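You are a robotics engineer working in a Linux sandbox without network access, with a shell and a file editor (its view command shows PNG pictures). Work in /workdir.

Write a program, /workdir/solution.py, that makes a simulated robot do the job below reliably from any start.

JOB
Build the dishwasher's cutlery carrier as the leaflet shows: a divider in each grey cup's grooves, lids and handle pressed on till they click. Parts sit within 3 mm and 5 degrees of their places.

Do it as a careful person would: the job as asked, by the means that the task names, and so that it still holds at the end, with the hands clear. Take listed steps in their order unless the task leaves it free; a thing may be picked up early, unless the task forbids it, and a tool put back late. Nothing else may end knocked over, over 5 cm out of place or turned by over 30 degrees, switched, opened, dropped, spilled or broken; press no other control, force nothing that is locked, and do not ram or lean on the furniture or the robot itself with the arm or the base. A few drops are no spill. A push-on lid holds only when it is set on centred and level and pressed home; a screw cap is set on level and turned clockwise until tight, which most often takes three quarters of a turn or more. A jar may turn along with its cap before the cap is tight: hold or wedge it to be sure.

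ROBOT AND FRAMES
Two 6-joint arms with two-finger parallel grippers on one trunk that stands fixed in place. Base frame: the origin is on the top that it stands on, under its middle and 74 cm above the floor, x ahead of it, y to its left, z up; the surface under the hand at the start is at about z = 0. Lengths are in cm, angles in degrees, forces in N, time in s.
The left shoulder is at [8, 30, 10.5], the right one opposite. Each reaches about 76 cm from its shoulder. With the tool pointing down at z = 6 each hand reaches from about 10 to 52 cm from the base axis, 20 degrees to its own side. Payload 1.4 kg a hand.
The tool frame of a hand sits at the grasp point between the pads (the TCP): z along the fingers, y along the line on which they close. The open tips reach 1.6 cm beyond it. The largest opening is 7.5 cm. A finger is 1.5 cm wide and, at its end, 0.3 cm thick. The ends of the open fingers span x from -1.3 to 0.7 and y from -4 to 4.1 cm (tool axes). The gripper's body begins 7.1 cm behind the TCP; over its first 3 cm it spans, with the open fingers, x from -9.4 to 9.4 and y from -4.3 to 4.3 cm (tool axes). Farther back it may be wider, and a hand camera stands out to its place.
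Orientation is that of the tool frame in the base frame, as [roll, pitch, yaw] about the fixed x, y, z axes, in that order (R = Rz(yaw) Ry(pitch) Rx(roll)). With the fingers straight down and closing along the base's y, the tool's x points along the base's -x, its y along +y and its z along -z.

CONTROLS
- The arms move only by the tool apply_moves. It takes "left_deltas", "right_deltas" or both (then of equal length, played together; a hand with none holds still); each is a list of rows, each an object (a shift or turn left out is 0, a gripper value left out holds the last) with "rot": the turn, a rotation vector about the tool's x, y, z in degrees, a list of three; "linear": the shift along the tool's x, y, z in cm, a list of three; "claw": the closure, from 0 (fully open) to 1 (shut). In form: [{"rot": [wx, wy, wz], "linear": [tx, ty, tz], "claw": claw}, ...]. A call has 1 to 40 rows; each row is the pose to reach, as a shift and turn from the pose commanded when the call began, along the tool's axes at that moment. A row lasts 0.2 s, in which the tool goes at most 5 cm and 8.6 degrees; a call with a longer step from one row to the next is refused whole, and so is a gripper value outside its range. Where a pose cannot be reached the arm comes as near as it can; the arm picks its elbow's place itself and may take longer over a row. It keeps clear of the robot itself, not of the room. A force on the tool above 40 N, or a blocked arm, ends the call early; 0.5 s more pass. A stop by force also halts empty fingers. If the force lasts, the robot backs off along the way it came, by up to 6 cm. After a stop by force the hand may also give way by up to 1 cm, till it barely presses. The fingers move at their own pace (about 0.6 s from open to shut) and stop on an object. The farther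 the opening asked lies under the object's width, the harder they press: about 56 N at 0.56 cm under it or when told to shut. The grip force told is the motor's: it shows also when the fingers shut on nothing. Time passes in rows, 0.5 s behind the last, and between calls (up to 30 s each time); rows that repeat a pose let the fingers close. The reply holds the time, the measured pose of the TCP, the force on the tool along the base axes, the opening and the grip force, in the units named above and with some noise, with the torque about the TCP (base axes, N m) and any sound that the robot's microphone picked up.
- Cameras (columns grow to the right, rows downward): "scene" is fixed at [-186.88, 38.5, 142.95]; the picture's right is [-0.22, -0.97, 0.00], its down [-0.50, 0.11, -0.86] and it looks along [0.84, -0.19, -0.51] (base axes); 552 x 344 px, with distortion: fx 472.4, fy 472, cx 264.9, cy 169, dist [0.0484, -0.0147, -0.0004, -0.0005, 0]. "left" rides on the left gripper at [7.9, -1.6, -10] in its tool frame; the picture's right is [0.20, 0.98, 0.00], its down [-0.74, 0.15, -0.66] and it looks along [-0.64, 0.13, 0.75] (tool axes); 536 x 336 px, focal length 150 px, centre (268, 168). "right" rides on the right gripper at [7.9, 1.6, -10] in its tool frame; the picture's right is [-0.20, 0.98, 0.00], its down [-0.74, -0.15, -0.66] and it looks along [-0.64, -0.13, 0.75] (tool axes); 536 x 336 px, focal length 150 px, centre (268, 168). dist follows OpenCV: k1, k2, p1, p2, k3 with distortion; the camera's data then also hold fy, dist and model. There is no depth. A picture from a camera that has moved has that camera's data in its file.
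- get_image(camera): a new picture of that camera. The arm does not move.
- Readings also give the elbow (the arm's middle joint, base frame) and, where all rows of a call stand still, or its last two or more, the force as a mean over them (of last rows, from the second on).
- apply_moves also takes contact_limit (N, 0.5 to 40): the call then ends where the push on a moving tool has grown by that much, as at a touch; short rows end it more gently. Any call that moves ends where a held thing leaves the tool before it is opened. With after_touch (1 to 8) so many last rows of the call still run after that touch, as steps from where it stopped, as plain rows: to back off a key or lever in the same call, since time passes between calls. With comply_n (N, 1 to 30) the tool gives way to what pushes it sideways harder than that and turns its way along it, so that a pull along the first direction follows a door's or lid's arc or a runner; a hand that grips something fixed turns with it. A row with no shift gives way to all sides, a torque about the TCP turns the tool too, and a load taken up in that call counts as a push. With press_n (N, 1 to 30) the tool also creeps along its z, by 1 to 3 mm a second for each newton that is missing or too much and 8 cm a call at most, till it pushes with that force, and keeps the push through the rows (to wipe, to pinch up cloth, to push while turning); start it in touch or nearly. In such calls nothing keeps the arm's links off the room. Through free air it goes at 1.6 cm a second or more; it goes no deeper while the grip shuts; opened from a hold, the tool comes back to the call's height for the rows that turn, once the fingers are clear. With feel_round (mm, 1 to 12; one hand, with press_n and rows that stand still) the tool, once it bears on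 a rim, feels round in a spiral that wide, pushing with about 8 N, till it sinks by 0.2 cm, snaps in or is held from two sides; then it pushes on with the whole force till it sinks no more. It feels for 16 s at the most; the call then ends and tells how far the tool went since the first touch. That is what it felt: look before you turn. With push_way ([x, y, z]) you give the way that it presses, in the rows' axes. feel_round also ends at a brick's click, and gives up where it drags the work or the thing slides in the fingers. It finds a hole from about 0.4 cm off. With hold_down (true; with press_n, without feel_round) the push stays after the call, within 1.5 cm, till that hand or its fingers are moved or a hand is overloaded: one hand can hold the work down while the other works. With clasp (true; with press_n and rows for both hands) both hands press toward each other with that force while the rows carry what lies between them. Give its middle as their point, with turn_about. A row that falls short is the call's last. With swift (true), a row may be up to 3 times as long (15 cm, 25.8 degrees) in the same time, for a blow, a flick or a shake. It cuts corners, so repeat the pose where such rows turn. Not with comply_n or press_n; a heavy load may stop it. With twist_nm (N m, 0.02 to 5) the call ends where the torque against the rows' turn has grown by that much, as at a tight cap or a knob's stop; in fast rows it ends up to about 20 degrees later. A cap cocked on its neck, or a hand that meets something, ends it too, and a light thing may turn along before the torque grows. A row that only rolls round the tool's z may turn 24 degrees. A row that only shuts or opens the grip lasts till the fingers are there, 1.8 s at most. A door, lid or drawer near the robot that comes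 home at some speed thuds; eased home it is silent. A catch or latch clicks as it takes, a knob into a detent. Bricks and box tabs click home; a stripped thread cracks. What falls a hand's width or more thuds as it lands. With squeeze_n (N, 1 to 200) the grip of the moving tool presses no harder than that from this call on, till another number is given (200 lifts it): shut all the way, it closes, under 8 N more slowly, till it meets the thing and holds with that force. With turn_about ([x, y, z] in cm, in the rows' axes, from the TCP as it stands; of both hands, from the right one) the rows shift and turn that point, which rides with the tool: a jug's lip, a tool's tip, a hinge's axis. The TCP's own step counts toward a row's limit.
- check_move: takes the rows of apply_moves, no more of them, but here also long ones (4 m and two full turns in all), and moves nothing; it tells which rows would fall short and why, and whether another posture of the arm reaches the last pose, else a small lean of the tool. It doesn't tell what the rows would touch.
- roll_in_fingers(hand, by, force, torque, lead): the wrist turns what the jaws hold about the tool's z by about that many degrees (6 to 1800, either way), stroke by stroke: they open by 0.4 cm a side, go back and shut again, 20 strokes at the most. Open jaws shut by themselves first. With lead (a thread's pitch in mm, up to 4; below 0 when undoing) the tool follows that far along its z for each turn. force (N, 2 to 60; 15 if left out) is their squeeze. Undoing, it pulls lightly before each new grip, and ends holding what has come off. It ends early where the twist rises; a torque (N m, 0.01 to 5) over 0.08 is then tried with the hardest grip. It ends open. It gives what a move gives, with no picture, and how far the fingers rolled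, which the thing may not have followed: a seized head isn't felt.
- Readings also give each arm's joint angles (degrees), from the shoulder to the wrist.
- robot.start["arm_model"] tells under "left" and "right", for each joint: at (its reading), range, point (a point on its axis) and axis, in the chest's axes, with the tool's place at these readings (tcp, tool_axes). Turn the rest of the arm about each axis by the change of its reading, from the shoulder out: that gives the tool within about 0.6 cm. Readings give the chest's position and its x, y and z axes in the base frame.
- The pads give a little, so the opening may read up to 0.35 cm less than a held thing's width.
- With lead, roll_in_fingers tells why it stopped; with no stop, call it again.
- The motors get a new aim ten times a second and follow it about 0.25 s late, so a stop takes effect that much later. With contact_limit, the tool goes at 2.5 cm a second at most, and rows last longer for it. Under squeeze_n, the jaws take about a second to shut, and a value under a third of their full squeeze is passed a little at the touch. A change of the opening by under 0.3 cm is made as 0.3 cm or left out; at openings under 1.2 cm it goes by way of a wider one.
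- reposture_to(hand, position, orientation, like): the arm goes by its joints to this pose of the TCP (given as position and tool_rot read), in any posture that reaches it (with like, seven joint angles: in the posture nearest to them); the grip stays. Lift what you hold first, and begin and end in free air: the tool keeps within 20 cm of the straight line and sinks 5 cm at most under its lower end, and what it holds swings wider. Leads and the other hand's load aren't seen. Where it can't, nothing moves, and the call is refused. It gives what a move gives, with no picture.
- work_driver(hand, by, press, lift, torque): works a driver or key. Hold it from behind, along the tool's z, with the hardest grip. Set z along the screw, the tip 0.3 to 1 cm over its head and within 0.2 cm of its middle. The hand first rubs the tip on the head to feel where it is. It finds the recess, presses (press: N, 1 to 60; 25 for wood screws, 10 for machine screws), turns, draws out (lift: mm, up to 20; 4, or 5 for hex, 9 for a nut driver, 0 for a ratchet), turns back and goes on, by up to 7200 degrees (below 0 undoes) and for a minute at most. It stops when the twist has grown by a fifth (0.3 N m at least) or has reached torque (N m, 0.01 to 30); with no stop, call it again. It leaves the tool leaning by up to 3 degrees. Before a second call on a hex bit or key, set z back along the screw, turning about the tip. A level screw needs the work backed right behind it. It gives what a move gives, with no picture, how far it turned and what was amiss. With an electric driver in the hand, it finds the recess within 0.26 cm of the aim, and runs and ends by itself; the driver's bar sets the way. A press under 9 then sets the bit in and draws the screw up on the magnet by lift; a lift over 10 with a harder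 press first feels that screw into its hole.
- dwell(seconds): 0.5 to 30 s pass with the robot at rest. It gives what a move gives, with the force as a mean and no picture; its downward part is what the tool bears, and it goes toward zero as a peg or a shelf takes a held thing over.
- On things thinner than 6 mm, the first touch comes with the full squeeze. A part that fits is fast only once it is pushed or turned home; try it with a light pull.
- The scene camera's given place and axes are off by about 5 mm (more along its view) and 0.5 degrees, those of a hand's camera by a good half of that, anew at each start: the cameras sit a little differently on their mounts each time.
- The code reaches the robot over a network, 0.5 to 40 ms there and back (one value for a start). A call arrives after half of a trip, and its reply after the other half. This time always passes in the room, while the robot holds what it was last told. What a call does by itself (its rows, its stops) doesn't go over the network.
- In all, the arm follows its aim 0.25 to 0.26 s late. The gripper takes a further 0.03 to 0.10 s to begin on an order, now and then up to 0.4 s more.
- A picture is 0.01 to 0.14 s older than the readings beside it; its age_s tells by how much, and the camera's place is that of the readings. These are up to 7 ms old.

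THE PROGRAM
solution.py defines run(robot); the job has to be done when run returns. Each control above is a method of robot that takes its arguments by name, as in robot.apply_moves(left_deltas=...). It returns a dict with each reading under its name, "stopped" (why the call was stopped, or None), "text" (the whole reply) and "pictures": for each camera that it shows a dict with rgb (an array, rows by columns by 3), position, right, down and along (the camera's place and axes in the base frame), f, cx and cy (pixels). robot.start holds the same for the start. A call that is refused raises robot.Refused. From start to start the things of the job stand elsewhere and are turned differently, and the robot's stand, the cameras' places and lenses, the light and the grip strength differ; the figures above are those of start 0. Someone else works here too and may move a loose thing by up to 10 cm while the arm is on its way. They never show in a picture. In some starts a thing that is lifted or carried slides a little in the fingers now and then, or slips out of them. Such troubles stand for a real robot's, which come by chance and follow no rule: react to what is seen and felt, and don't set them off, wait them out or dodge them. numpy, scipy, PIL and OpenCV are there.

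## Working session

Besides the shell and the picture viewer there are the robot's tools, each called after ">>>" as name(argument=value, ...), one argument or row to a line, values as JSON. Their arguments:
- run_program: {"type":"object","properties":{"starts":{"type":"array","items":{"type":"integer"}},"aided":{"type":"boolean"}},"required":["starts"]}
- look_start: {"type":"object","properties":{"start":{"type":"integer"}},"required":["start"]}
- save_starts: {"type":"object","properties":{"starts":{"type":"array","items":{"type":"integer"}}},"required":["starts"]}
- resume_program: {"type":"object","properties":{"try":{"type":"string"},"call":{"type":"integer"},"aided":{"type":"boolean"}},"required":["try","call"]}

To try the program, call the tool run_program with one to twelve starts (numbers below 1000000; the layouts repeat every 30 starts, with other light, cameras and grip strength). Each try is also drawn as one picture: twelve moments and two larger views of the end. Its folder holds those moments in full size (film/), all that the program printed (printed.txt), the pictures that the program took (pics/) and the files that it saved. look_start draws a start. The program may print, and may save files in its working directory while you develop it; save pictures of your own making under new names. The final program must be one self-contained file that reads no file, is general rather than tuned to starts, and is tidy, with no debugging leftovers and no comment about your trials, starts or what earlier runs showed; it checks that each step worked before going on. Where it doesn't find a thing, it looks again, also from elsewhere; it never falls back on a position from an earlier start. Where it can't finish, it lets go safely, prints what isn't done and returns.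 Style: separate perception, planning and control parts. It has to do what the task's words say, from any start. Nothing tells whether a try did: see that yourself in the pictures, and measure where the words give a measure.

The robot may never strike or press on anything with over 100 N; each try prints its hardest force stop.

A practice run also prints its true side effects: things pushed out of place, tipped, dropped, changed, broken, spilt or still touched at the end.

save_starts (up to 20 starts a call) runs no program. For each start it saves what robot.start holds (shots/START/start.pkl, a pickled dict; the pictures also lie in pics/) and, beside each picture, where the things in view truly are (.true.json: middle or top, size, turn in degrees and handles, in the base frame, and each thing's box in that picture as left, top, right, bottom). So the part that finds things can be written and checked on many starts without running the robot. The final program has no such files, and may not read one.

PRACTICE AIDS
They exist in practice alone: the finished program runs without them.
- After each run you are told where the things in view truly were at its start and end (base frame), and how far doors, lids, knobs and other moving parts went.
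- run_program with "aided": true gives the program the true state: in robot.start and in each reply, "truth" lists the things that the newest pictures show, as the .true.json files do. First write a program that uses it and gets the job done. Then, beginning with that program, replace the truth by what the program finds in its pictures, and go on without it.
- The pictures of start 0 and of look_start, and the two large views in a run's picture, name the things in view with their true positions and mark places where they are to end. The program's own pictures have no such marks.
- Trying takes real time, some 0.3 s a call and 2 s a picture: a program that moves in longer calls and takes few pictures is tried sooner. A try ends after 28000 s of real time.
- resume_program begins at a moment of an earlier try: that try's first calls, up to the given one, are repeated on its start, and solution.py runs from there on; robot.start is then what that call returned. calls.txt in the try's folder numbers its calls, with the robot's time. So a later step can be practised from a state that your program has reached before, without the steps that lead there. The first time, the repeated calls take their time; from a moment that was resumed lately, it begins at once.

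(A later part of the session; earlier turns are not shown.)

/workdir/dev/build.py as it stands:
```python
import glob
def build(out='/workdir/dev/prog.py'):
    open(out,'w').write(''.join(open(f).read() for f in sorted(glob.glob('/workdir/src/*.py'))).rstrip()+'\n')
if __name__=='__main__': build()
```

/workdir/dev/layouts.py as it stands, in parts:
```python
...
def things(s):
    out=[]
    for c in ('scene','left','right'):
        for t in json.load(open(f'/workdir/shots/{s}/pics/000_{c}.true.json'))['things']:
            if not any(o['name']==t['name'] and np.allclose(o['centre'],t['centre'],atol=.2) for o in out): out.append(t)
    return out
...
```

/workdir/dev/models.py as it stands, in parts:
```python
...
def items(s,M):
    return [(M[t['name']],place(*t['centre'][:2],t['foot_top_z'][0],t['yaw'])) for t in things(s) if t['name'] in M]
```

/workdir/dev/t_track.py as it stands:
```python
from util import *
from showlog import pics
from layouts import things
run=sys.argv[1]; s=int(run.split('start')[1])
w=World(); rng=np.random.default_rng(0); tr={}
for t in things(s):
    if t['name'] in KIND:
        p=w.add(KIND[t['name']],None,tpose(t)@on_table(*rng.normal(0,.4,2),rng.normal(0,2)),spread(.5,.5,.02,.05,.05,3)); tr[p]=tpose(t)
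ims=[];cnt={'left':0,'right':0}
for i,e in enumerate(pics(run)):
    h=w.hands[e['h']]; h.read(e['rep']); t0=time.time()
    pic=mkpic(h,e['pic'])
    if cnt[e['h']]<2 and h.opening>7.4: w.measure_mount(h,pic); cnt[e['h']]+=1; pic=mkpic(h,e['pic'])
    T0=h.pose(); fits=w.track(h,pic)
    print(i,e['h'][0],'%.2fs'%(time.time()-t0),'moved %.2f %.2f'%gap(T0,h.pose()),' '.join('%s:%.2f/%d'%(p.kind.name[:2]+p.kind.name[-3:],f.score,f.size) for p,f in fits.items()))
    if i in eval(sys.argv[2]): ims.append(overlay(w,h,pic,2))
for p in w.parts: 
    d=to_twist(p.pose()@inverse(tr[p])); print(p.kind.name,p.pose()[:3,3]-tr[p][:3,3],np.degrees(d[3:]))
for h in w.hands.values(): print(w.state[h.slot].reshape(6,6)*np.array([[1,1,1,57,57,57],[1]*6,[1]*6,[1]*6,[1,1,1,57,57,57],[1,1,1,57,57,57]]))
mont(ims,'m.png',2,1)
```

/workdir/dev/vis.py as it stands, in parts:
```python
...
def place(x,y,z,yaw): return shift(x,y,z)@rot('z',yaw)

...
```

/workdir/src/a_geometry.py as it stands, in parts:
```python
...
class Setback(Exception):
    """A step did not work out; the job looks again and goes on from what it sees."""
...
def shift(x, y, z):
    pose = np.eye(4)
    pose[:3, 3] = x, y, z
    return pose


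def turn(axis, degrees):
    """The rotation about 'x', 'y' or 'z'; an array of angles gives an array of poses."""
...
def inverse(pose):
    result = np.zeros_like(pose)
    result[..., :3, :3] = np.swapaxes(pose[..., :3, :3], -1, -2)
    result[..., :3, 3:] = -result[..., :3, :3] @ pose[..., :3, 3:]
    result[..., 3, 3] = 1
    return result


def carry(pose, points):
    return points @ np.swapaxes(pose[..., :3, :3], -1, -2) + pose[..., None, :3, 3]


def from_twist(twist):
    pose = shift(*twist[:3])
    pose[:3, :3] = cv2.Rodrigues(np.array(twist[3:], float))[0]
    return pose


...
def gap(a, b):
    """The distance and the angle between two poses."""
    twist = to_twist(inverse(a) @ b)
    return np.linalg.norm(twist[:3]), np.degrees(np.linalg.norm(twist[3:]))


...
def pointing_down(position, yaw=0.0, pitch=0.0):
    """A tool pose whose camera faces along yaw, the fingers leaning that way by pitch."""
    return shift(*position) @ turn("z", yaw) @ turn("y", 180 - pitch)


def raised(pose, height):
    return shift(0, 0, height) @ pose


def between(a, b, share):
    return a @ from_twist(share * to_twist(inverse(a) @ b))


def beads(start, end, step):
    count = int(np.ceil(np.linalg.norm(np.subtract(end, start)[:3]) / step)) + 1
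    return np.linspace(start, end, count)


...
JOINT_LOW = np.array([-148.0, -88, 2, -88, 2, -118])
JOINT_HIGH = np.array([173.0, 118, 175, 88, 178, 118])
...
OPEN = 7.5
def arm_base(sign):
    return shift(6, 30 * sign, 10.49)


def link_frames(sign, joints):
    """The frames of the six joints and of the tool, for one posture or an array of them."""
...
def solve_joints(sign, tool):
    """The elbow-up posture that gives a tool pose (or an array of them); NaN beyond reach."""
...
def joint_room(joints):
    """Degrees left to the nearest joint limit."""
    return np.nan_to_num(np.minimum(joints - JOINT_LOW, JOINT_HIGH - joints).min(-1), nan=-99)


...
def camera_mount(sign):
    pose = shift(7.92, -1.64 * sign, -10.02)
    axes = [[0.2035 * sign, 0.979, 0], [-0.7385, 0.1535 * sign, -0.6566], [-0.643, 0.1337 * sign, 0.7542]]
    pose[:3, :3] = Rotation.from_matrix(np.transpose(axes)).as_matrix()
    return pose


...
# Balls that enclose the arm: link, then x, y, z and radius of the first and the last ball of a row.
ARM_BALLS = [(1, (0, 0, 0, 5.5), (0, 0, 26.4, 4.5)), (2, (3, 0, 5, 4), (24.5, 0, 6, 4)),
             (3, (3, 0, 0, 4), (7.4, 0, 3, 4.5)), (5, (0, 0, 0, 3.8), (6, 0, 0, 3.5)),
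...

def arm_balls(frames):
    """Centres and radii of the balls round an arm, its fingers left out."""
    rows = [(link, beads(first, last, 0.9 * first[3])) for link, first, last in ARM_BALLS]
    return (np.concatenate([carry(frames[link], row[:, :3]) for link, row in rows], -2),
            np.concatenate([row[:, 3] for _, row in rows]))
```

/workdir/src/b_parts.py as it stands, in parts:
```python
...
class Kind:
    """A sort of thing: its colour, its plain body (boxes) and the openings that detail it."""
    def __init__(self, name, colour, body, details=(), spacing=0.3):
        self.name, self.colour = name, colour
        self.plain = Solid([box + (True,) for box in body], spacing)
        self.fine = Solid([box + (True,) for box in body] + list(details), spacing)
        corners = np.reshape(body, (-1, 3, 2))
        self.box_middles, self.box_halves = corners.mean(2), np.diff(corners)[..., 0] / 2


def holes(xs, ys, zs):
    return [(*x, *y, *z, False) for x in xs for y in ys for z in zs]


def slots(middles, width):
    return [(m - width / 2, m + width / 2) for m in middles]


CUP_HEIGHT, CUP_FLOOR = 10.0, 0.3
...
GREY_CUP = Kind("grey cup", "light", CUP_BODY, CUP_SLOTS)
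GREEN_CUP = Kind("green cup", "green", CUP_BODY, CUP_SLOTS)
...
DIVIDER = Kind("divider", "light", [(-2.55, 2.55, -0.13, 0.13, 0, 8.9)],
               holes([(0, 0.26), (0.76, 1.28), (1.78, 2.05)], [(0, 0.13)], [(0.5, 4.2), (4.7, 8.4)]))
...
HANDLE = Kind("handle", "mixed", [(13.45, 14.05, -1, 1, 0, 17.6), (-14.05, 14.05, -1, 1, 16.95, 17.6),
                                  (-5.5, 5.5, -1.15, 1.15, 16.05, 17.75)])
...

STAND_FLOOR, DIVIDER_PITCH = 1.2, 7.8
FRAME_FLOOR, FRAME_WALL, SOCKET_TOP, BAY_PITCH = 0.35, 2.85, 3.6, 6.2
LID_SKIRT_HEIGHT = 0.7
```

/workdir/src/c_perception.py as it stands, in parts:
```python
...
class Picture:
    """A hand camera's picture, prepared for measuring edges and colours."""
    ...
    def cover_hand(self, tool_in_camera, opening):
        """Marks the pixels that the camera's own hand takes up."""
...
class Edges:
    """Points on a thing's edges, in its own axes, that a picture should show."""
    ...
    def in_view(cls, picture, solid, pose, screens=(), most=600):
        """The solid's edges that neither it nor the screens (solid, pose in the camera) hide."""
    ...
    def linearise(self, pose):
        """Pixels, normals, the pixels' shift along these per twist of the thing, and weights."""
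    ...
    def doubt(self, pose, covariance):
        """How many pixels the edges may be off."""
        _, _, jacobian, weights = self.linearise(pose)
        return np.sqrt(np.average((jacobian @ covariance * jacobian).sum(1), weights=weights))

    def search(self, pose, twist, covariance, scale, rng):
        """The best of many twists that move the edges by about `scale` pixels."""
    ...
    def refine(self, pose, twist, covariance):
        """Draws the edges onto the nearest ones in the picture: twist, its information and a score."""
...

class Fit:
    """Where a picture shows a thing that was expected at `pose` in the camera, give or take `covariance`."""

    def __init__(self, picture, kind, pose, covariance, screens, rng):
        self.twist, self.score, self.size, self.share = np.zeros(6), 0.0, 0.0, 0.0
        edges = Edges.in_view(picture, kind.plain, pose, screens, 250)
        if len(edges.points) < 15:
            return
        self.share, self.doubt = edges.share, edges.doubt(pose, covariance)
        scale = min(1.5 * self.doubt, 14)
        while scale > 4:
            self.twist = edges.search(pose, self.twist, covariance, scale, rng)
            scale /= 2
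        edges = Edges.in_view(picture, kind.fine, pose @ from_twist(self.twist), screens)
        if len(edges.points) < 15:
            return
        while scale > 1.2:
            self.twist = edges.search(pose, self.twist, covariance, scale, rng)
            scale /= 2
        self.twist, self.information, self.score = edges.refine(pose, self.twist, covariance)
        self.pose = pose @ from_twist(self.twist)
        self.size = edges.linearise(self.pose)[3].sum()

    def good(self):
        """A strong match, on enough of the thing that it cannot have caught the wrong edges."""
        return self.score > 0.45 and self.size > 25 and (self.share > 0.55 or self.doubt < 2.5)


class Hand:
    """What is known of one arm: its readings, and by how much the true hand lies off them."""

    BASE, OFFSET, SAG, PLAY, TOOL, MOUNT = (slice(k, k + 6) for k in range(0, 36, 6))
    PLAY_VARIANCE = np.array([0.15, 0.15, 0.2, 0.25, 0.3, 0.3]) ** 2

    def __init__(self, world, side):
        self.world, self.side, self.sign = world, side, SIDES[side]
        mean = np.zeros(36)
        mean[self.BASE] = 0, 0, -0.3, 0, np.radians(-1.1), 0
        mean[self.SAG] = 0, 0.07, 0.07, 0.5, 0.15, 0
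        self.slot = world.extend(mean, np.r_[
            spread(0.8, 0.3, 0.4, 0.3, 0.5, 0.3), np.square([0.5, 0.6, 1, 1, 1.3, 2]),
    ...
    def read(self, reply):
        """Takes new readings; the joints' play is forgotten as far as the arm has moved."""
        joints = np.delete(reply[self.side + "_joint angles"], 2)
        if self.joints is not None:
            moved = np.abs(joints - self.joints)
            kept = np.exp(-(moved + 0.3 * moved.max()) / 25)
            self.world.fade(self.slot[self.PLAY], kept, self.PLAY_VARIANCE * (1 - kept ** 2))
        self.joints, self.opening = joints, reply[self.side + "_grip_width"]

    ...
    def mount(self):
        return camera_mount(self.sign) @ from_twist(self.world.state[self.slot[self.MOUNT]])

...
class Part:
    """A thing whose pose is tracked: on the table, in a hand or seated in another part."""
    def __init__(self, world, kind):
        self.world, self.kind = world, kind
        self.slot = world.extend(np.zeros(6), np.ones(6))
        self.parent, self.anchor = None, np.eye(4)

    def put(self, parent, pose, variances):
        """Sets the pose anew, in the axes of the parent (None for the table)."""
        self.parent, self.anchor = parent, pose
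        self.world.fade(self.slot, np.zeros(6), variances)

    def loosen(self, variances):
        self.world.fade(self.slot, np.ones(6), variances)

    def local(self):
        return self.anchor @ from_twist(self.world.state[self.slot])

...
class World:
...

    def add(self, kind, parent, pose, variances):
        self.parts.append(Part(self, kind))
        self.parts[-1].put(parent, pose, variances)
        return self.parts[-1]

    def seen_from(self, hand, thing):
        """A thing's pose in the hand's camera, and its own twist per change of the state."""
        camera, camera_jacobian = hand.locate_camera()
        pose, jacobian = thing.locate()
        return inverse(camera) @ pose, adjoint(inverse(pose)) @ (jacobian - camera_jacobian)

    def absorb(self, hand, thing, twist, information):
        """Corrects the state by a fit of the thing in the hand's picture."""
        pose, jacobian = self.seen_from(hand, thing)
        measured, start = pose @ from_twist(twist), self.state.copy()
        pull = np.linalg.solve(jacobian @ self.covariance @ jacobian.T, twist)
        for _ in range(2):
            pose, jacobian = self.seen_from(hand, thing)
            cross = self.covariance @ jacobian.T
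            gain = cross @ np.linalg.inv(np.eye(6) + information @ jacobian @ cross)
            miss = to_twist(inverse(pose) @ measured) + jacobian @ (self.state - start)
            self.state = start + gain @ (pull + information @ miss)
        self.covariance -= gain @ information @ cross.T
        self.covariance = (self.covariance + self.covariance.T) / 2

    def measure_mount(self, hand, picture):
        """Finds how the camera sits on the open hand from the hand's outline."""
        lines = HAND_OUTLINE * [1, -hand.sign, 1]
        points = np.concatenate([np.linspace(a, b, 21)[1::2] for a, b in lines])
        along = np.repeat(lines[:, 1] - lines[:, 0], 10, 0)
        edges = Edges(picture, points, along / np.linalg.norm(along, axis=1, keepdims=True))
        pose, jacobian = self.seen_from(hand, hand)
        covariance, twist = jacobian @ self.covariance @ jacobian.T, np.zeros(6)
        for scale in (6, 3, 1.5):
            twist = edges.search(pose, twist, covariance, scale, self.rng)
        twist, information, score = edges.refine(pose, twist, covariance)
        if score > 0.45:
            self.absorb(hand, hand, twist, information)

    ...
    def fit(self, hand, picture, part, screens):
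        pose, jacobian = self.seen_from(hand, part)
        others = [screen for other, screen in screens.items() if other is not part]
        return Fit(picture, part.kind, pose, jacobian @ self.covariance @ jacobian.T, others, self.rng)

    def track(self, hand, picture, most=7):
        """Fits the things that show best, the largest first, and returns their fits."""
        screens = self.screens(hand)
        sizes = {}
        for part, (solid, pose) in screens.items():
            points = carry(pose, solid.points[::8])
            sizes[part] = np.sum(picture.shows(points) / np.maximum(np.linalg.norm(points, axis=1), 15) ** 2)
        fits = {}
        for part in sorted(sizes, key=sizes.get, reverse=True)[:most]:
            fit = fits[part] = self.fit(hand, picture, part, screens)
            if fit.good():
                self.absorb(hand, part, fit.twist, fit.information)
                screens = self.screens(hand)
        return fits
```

View /workdir/dev/m.png

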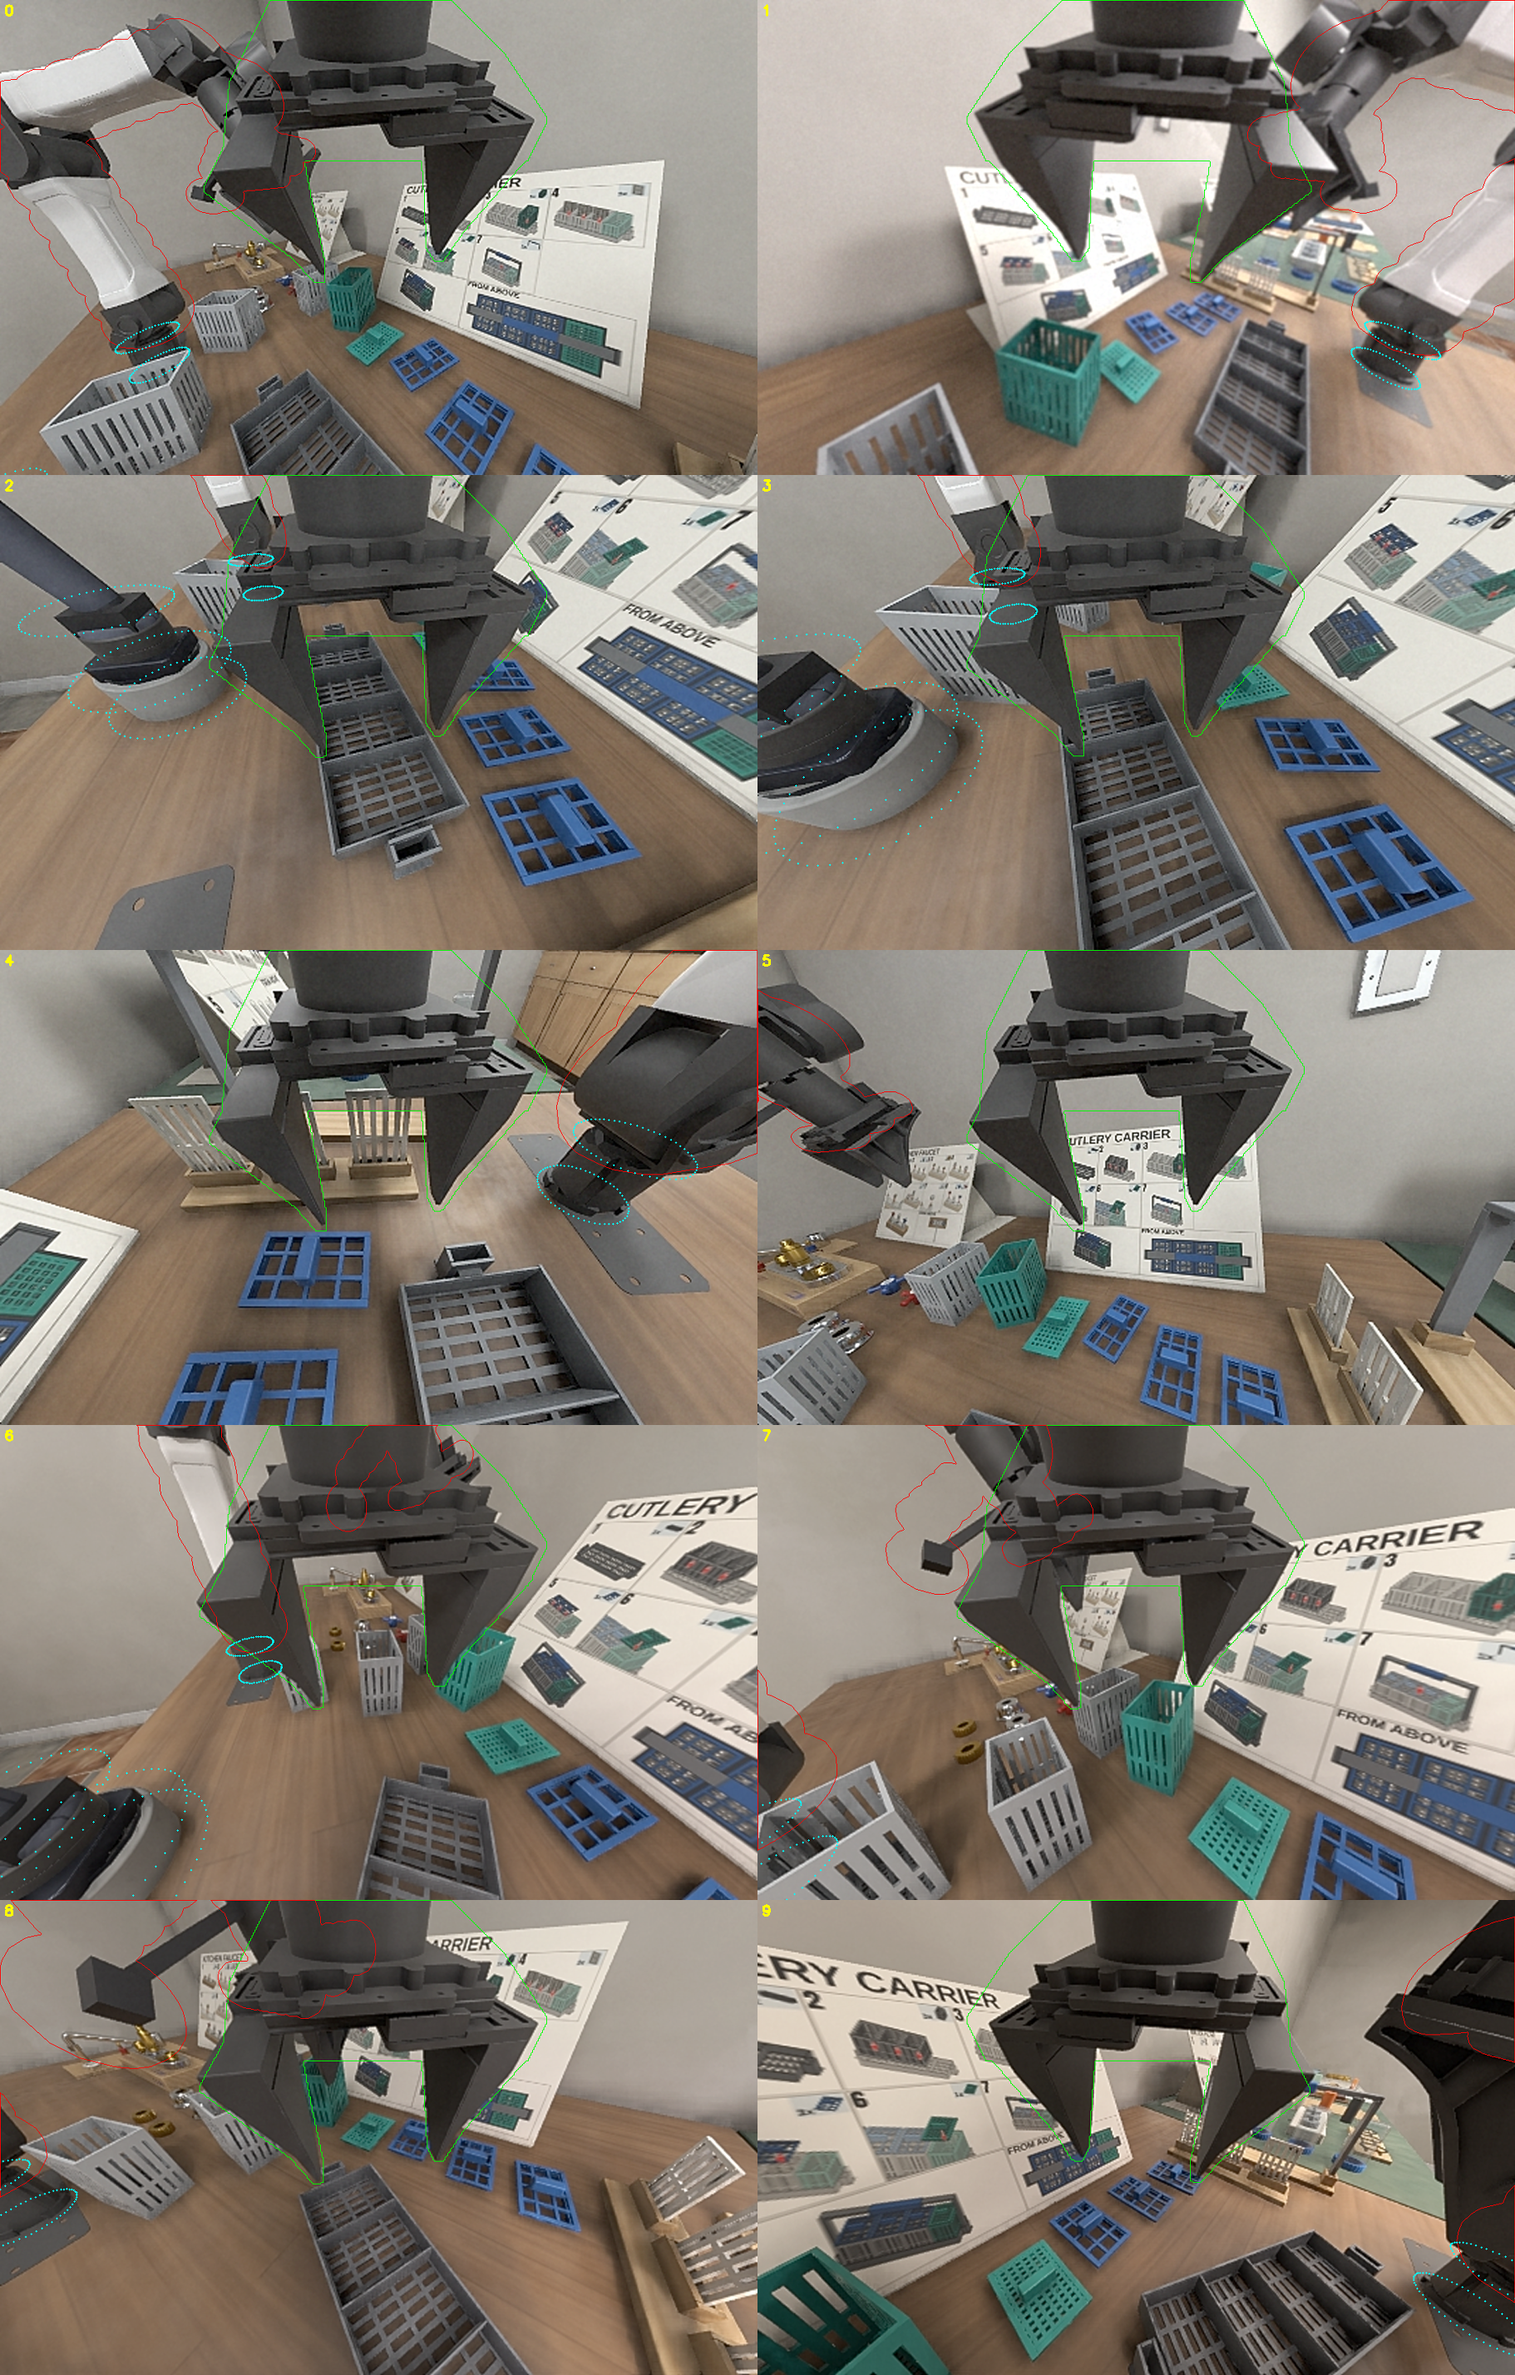

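```bash
cd /workdir/src; python3 - <<'E'
s=open('a_geometry.py').read()
a=s.index("ARM_BALLS = ["); b=s.index("def arm_balls")
s=s[:a]+'''ARM_BALLS = [(1, (0, 0, 0, 5.5), (0, 0, 26.4, 4.8)), (2, (3, 0, 5, 4), (24.5, 0, 6, 4)),
             (3, (3, 0, 0, 4), (7.4, 0, 4, 4.5)), (5, (0, 0, 0, 3.8), (6, 0, 0, 3.5)),
             (6, (-7.8, -4.4, -7.6, 1.8), (-7.8, 4.4, -7.6, 1.8)),
             (6, (-4.4, -4.4, -7.6, 1.9), (-4.4, 4.4, -7.6, 1.9)),
             (6, (-0.8, -4.4, -7.6, 1.8), (-0.8, 4.4, -7.6, 1.8)),
             (6, (1, 0, -12, 1.8), (6, 0, -11, 1.8)), (6, (8.5, -1.6, -10.7, 2), (8.5, 1.6, -10.7, 2))]


'''+s[b:]
open('a_geometry.py','w').write(s)
s=open('b_parts.py').read()
s=s.replace('''np.diff(corners)[..., 0] / 2
''','''np.diff(corners)[..., 0] / 2
        grids = [itertools.product(*(beads([a], [b], 1.5)[:, 0] for a, b in box)) for box in corners]
        grid = np.array([point for grid in grids for point in grid])
        self.dots = np.unique(np.round(np.concatenate([grid, grid * [-1, -1, 1]]), 2), axis=0)

    def distance(self, points):
        """How far points in the thing's own axes are from its body; below zero inside it."""
        folded = np.c_[np.abs(points[:, :2]), points[:, 2]]
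        beyond = np.abs(folded[:, None] - self.box_middles) - self.box_halves
        return (np.linalg.norm(np.maximum(beyond, 0), axis=2) + np.minimum(beyond.max(2), 0)).min(1)
''')
s=s.replace('''
STAND_FLOOR,''','''TRUNK = Kind("trunk", "dark", [(-5.5, 5.5, -5.5, 5.5, 0, 7), (-3.5, 3.5, -3.5, 3.5, 0, 12), (-2, 2, -2, 2, 0, 70)],
             spacing=3)

STAND_FLOOR,''')
open('b_parts.py','w').write(s)
s=open('c_perception.py').read()
s=s.replace('''        joints = np.delete(reply[self.side + "_joint angles"], 2)
''','''        tool = shift(*reply[self.side + "_position"])
        tool[:3, :3] = Rotation.from_euler("xyz", reply[self.side + "_tool_rot"], degrees=True).as_matrix()
        joints, finer = np.delete(reply[self.side + "_joint angles"], 2), solve_joints(self.sign, tool)
        if np.all(np.abs(finer - joints) < 1):
            joints = finer
''')
s=s.replace('''        self.parent, self.anchor = None, np.eye(4)

    def put(self, parent, pose, variances):
        """Sets the pose anew, in the axes of the parent (None for the table)."""
        self.parent, self.anchor = parent, pose
''','''        self.parent, self.anchor, self.slack = None, np.eye(4), np.zeros(6)

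    def put(self, parent, pose, variances, slack=None):
        """Sets the pose anew, in the axes of the parent (None for the table).

        The slack tells how the part may shift unnoticed; it is the variances if left out.
        """
        self.parent, self.anchor, self.slack = parent, pose, variances if slack is None else slack
''')
a=s.index("class Fit:"); b=s.index("class Hand:")
s=s[:a]+'''class Fit:
    """Where a picture shows a thing that was expected at `pose` in the camera, give or take `covariance`."""

    def __init__(self, picture, kind, pose, covariance, screens, rng, slack=np.zeros(6)):
        self.twist, self.score, self.size, self.share = np.zeros(6), 0.0, 0.0, 0.0
        edges = Edges.in_view(picture, kind.plain, pose, screens, 250)
        if len(edges.points) < 15:
            return
        self.share = edges.share
        self.slack = slack if self.share > 0.55 else 0 * slack
        self.prior = covariance + np.diag(self.slack)
        self.doubt = edges.doubt(pose, self.prior)
        scale = min(1.5 * self.doubt, 14)
        while scale > 4:
            self.twist = edges.search(pose, self.twist, self.prior, scale, rng)
            scale /= 2
        edges = Edges.in_view(picture, kind.fine, pose @ from_twist(self.twist), screens)
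        if len(edges.points) < 15:
            return
        while scale > 1.2:
            self.twist = edges.search(pose, self.twist, self.prior, scale, rng)
            scale /= 2
        self.twist, self.information, self.score = edges.refine(pose, self.twist, self.prior)
        self.pull = np.linalg.solve(self.prior, self.twist)
        self.pose = pose @ from_twist(self.twist)
        self.size = edges.linearise(self.pose)[3].sum()
        self.shifted = self._evidence(self.prior) > self._evidence(covariance) + 4

    def _evidence(self, covariance):
        """The log likelihood of this fit, had the thing been expected within that covariance."""
        pull = self.pull + self.information @ self.twist
        blend = np.eye(6) + self.information @ covariance
        return (pull @ covariance @ np.linalg.solve(blend, pull) - np.linalg.slogdet(blend)[1]) / 2

    def good(self):
        """A strong match, on enough of the thing that it cannot have caught the wrong edges."""
        return self.score > 0.45 and self.size > 25 and (self.share > 0.55 or self.doubt < 2.5)


'''+s[b:]
s=s.replace('''    def absorb(self, hand, thing, twist, information):
        """Corrects the state by a fit of the thing in the hand's picture."""
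        pose, jacobian = self.seen_from(hand, thing)
        measured, start = pose @ from_twist(twist), self.state.copy()
        pull = np.linalg.solve(jacobian @ self.covariance @ jacobian.T, twist)
''','''    def absorb(self, hand, thing, measured, information, pull):
        """Corrects the state by a fit: the thing's pose in the camera, and which way the edges still pull it."""
        start = self.state.copy()
''')
s=s.replace("self.absorb(hand, hand, twist, information)","self.absorb(hand, hand, pose @ from_twist(twist), information, np.linalg.solve(covariance, twist))")
s=s.replace("others, self.rng)","others, self.rng, part.slack)")
s=s.replace('''                self.absorb(hand, part, fit.twist, fit.information)
''','''                if fit.shifted:
                    part.loosen(part.slack)
                self.absorb(hand, part, fit.pose, fit.information, fit.pull)
''')
s=s.replace('''    def add(self, kind, parent, pose, variances):
        self.parts.append(Part(self, kind))
        self.parts[-1].put(parent, pose, variances)
        return self.parts[-1]
''','''    def add(self, kind, *placing):
        self.parts.append(Part(self, kind))
        self.parts[-1].put(*placing)
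        return self.parts[-1]

    def all(self, kind):
        return [part for part in self.parts if part.kind is kind]

    def load(self, hand):
        """The part in that hand, if any."""
        return next((part for part in self.parts if part.parent is hand), None)
''')
s=s.replace('''    def track(self, hand, picture, most=7):
        """Fits the things that show best, the largest first, and returns their fits."""''','''    def track(self, hand, picture, wanted=(), most=6):
        """Fits the wanted things and those that show best, the largest first, and returns their fits."""''')
s=s.replace('''        for part in sorted(sizes, key=sizes.get, reverse=True)[:most]:
''','''        for rank, part in enumerate(sorted(sizes, key=sizes.get, reverse=True)):
            if rank >= most and part not in wanted:
                continue
''')
open('c_perception.py','w').write(s)
E
cat > e_planning.py <<'E'
# ======================================================================================
# Planning
# ======================================================================================

class Room:
    """What one arm has to keep clear of, as things stand."""

    FAR = 4.0

    def __init__(self, world, hand, without=(), poses=None):
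        """`poses` puts parts elsewhere than they are now; those in `without` are left out."""
        self.hand = hand
        placed = {part: part.pose() for part in world.parts if part.parent is not hand} | (poses or {})
        self.things = [(part.kind, inverse(pose)) for part, pose in placed.items() if part not in without]
        self.things.append((TRUNK, np.eye(4)))
        other = next(h for h in world.hands.values() if h is not hand)
        self.other = arm_balls(other.frames(parked_joints(other.sign)))

    def clearance(self, joints, opening, load=None, floor=0.0):
        """The least gap at each posture, up to FAR. `load` is the held thing's kind and pose in the tool."""
        frames = self.hand.frames(joints)
        centres, radii = arm_balls(frames)
        dots = finger_dots(opening)
        if load:
            dots = np.concatenate([dots, carry(load[1], load[0].dots)])
        points = np.concatenate([centres, carry(frames[-1], dots)], 1).astype(np.float32)
        radii = np.r_[radii, np.zeros(len(dots))]
        gaps = np.minimum(points[..., 2] - radii - floor, self.FAR)
        gaps[:, :2] = self.FAR
        for kind, to_own in self.things:
            reach = self.FAR + radii[:, None]
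            own = carry(np.float32(to_own), points)
            near = np.nonzero(((own > kind.plain.low - reach) & (own < kind.plain.high + reach)).all(2))
            gaps[near] = np.minimum(gaps[near], kind.distance(own[near]) - radii[near[1]])
        apart = np.linalg.norm(points[:, :len(centres[0]):2, None] - np.float32(self.other[0][::2]), axis=3)
        to_other = (apart - radii[:len(centres[0]):2, None] - self.other[1][::2]).min((1, 2)) - 3
        own_base = np.linalg.norm(points[:, 15:] - arm_base(self.hand.sign)[:3, 3], axis=2) - radii[15:] - 7
        return np.minimum.reduce([gaps.min(1), to_other, own_base.min(1)])

    def route(self, start, goal, opening, load, rng):
        """Postures that lead from start to goal through free air, by the shortest way found."""
        def gaps(postures):
            return self.clearance(postures, opening, load, floor=2.5)

        at_start, at_goal = gaps(np.array([start, goal]))

        def free(corners):
            path = np.concatenate([beads_of_joints(a, b) for a, b in zip(corners, corners[1:])])
            from_start, to_goal = (np.abs(path - end).max(1) for end in (start, goal))
            needed = np.minimum.reduce([at_start - 0.2 + from_start / 15, at_goal - 0.2 + to_goal / 15,
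                                        np.full(len(path), 1.5)])
            return np.all(gaps(path[::4]) >= needed[::4]) and np.all(gaps(path) >= needed)

        if free([start, goal]):
            return [start, goal]
        shares = rng.uniform(-0.1, 1.1, (300, 1))
        lifts = rng.uniform(0, 1, (300, 1)) * [0, -25, -10, -25, 0, 0] + rng.normal(0, 1, (300, 6)) * [8, 8, 8, 8, 12, 15]
        vias = np.clip(start + shares * (goal - start) + lifts, JOINT_LOW + 4, JOINT_HIGH - 4)
        vias = vias[gaps(vias) > 1.5]
        options = [[start, via, goal] for via in vias[:60]]
        options += [[start, *sorted(pair, key=lambda via: np.abs(via - start).sum()), goal]
                    for pair in zip(vias, vias[1:])]
        for lift in np.outer((0.4, 0.7, 1.0, 1.5), [0, -20, -5, -20, 0, 0]):
            ends = np.clip([start + lift, goal + lift], JOINT_LOW + 4, JOINT_HIGH - 4)
            options += [[start, ends[0], goal], [start, ends[1], goal], [start, *ends, goal]]
        options.sort(key=lambda corners: np.linalg.norm(np.diff(corners, axis=0) * [1, 1, 1, 0.7, 0.5, 0.3], axis=1).sum())
        for corners in options:
            if free(corners):
                return corners
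        raise Setback(f"no free way for the {self.hand.side} arm")


def beads_of_joints(start, end, step=2.0):
    count = int(np.ceil(np.max(np.abs(end - start) * [1, 1, 1, 0.7, 0.5, 0.4]) / step)) + 1
    return np.linspace(start, end, max(count, 2))


def finger_dots(opening):
    """Points along the edges of both fingers, in the tool frame."""
    return np.concatenate([beads(corners[k], corners[k + 4], 0.6)
                           for corners in finger_corners(opening) for k in range(8)])


def survey_joints(sign, swing, reach=20, height=26, pitch=30):
    """A high posture that looks over the table; swing turns it toward the trunk."""
    joints = solve_joints(sign, pointing_down([6 + reach, 30 * sign, height], 0, pitch))
    joints[0] = swing
    return joints


def parked_joints(sign):
    return survey_joints(sign, -25)


class Grip:
    """A way to hold a part: the tool's pose in the part's axes, and the fingers' opening before and after."""

    def __init__(self, point, facing, pitch, width, opening, cost=0.0):
        self.pose = pointing_down(point, facing, pitch)
        self.width, self.opening, self.pitch = width, opening, pitch
        self.cost = cost + abs(pitch - 15) / 15


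def grips_of(kind):
    """All grips worth trying on a part that stands upright."""
    pitches = (-10, 0, 10, 17, 24, 30, 36, 43, 50)
    if kind in (GREY_CUP, GREEN_CUP):
        ways = [((side * 2.75, 0, 9.3), 90, 0.3, 2.6, 0) for side in (1, -1)]
        ways += [((0, side * 4.35, 9.3), 0, 0.3, 2.6, 0) for side in (1, -1)]
    elif kind is DIVIDER:
        ways = [((0, 0, 8.7), 0, 0.27, 2.2, 0)]
    elif kind is HANDLE:
        ways = [((x, 0, 17.0), 0, 2.35, 5.0, abs(x) / 3) for x in (-3.5, 0, 3.5)]
    else:
        ways = [((0, 0, 2.8), 0, 1.0, 3.2, 0)]
    return [Grip(point, facing + about, pitch, width, opening, cost)
            for point, facing, width, opening, cost in ways for about in (0, 180) for pitch in pitches]


class Move:
    """One arm takes a part with a grip and brings it to a pose."""

    def __init__(self, hand, grip, flip, cost):
        self.hand, self.grip, self.flip, self.cost = hand, grip, flip, cost


def grip_costs(room, kind, pose, grips, heights):
    """What speaks against each grip on a part at `pose`, the tool being raised by each of the heights."""
    tools = np.array([[raised(pose @ grip.pose, height) for height in heights] for grip in grips])
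    joints = room.hand.joints_for(tools)
    limits = joint_room(joints).min(1)
    costs = np.where(limits > 3, 8 / np.maximum(limits, 1) + np.abs(joints[:, 0, 4] - 90) / 40, np.inf)
    for opening in {grip.opening for grip in grips}:
        index = [k for k, grip in enumerate(grips) if grip.opening == opening and costs[k] < np.inf]
        if index:
            gaps = room.clearance(joints[index].reshape(-1, 6), opening).reshape(len(index), -1).min(1)
            costs[index] += np.where(gaps > 0.15, 0.3 / np.maximum(gaps, 0.1), np.inf)
    return costs


def choose_move(world, part, goal, lift):
    """The best single-handed way to bring the part to the goal pose, or None."""
    grips, moves = grips_of(part.kind), []
    for hand in world.hands.values():
        taking = grip_costs(Room(world, hand), part.kind, part.pose(), grips, (0, 2, 4.5))
        room = Room(world, hand, poses={part: goal})
        for flip in (0, 180):
            costs = taking + grip_costs(room, part.kind, goal @ turn("z", flip), grips, (0, lift / 2, lift))
            moves += [Move(hand, grip, flip, cost + grip.cost) for grip, cost in zip(grips, costs) if cost < np.inf]
    return min(moves, key=lambda move: move.cost, default=None)


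E
cat > f_control.py <<'E'
# ======================================================================================
# Control
# ======================================================================================

class Arm:
    """Moves one arm and keeps the world's readings up to date."""

    FRICTION = np.array([0.2, 0.25, 0.25, 0.25, 0.3, 0.25])

    def __init__(self, robot, world, side):
        self.robot, self.world, self.side = robot, world, side
        self.hand = world.hands[side]
        self.hand.read(robot.start)
        self.aim, self.trim, self.reply = self.hand.joints, np.zeros(6), robot.start

    def play(self, postures, opening=None, **options):
        """Commands these postures, one to a row. Returns False if the arm was stopped."""
        for first in range(0, len(postures), 40):
            batch = np.array(postures[first:first + 40])
            tools = link_frames(self.hand.sign, np.vstack([self.aim, batch]))[-1]
            rows = [{"linear": twist[:3].tolist(), "rot": np.degrees(twist[3:]).tolist()}
                    for twist in map(to_twist, inverse(tools[0]) @ tools[1:])]
            if opening is not None:
                rows[0]["claw"] = float(1 - opening / OPEN)
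            self.reply = self.robot.apply_moves(**{self.side + "_deltas": rows}, **options)
            for hand in self.world.hands.values():
                hand.read(self.reply)
            self.aim = batch[-1]
            if self.reply["stopped"] or "out of reach" in self.reply["text"]:
                self.aim, self.trim = self.hand.joints, np.zeros(6)
                return False
        return True

    def follow(self, corners, speed=4.0, **options):
        """Runs through postures at up to `speed` cm a row, starting and ending gently."""
        path = np.concatenate([beads_of_joints(a, b, 0.5) for a, b in zip(corners, corners[1:])])
        tools = link_frames(self.hand.sign, path)[-1]
        steps = inverse(tools[:-1]) @ tools[1:]
        turns = np.degrees(Rotation.from_matrix(steps[:, :3, :3]).magnitude())
        rows = np.r_[0, np.cumsum(np.maximum(np.linalg.norm(steps[:, :3, 3], axis=1) / speed, turns / 7.5) + 1e-6)]
        count = int(np.ceil(rows[-1])) + 1 + 2 * (rows[-1] > 0.7)
        paces = np.minimum(np.minimum(np.arange(1, count + 1), np.arange(count, 0, -1) - 0.3) / 2.5, 1)
        marks = np.cumsum(paces) / paces.sum() * rows[-1]
        return self.play(np.stack([np.interp(marks, rows, joint) for joint in path.T], 1), **options)

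    def travel(self, goal, opening=None):
        """Goes to a posture round whatever is in the way."""
        part = self.world.load(self.hand)
        load = part and (part.kind, part.local())
        corners = Room(self.world, self.hand).route(self.hand.joints, goal, max(self.hand.opening, opening or 0),
                                                    load, self.world.rng)
        self.trim = np.zeros(6)
        if not self.follow([self.aim, *corners[1:]], 3.0 if load else 4.0, opening=opening):
            raise Setback(f"the {self.side} arm was stopped on its way")

    def joints_for(self, tool):
        joints = self.hand.joints_for(tool)
        if np.min(joint_room(joints)) < 0.7:
            raise Setback(f"out of the {self.side} arm's reach")
        return joints

    def slide(self, tool, speed=1.5, **options):
        """Takes the tool along a straight line, leading each joint by what its friction holds back."""
        start = self.hand.pose()
        count = int(np.ceil(max(np.divide(gap(start, tool), (1.0, 3.0))) + 1e-6))
        postures = self.joints_for(np.array([between(start, tool, (k + 1) / count) for k in range(count)]))
        leads = self.FRICTION * np.tanh(np.diff(np.vstack([self.hand.joints, postures]), axis=0) / 0.08)
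        return self.follow([self.aim, *(postures + self.trim + leads)], speed, **options)

    def settle(self, tool, within=0.1, point=np.zeros(3), tries=5):
        """Slides to a pose and corrects till a point of the tool lies that near its place."""
        for _ in range(tries):
            if not self.slide(tool):
                raise Setback(f"the {self.side} hand met something")
            self.trim = np.clip(self.trim + 0.5 * (self.joints_for(tool) - self.hand.joints), -1.5, 1.5)
            miss = carry(self.hand.pose(), point[None])[0] - carry(tool, point[None])[0]
            self.misses.append(miss)
            if np.linalg.norm(miss * [1, 1, 0.4]) < within and gap(self.hand.pose(), tool)[1] < 0.6:
                break

    misses = []

    def set_opening(self, opening, **options):
        self.play([self.aim] * 2, opening, **options)

    def force(self):
        return np.array(self.reply[self.side + "_wrist_force"])

    def picture(self):
        picture = Picture(self.robot.get_image(camera=self.side)["pictures"][self.side], self.hand.sign)
        picture.cover_hand(inverse(self.hand.mount()), self.hand.opening)
        return picture

    def look(self, *wanted):
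        return self.world.track(self.hand, self.picture(), wanted)


E
cd ../dev; python3 build.py; python3 t_track.py 006_start20 '(0,3,8,27)' | tail -26 | head -14; python3 - <<'E'
from util import *
for r,z,p in ((20,26,30),(16,24,25),(12,22,20),(24,28,30),(20,30,35),(30,26,30),(14,25,28)):
    q=survey_joints(-1,0,r,z,p); print(r,z,p,q,(link_frames(-1,q)[-1]@camera_mount(-1))[:3,3])
E
```

```text
frame [-0.09 -0.07  0.03] [0.06 0.01 0.25]
grey cup [-0.11 -0.11 -0.03] [-0.04  0.02 -0.44]
divider [-0.02 -0.03  0.02] [-0.   -0.01  0.08]
grey cup [-0.12 -0.13 -0.03] [-0.02  0.    0.4 ]
divider [-0.01 -0.09  0.  ] [-0.    0.    0.35]
grey cup [-0.13 -0.14  0.02] [ 0.02 -0.    0.1 ]
divider [-0.12  0.1   0.  ] [ 0.   -0.   -0.35]
green cup [-0.14 -0.02  0.02] [-0.01 -0.07  0.57]
slotted lid [-0.07  0.01  0.03] [-0.02  0.02  0.56]
slotted lid [-0.11 -0.04  0.03] [-0.04  0.   -0.28]
slotted lid [-0.1  -0.05  0.02] [0.01 0.02 0.52]
mesh lid [-0.19  0.   -0.05] [ 0.02 -0.1  -0.41]
handle [-0.61  0.71 -0.04] [-0.    0.    0.75]
divider stand [ 0.15 -0.08 -0.04] [-0.02 -0.01  0.28]
20 26 30 [  0.   -24.32  93.09  81.22  90.     0.  ] [ 14.13 -28.36  30.72]
16 24 25 [  0.   -29.56  99.1   85.46  90.     0.  ] [ 10.59 -28.36  29.73]
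12 22 20 [  0.  -34.9 105.1  89.8  90.    0. ] [  7.13 -28.36  28.71]
24 28 30 [  0.   -14.32  81.76  82.56  90.     0.  ] [ 18.13 -28.36  32.72]
20 30 35 [  0.   -23.18  83.17  85.01  90.     0.  ] [ 13.77 -28.36  33.67]
30 26 30 [ 0.   -4.94 79.72 75.21 90.    0.  ] [ 24.13 -28.36  30.72]
14 25 28 [  0.   -34.35  98.75  87.6   90.     0.  ] [  8.3  -28.36  30.13]
```

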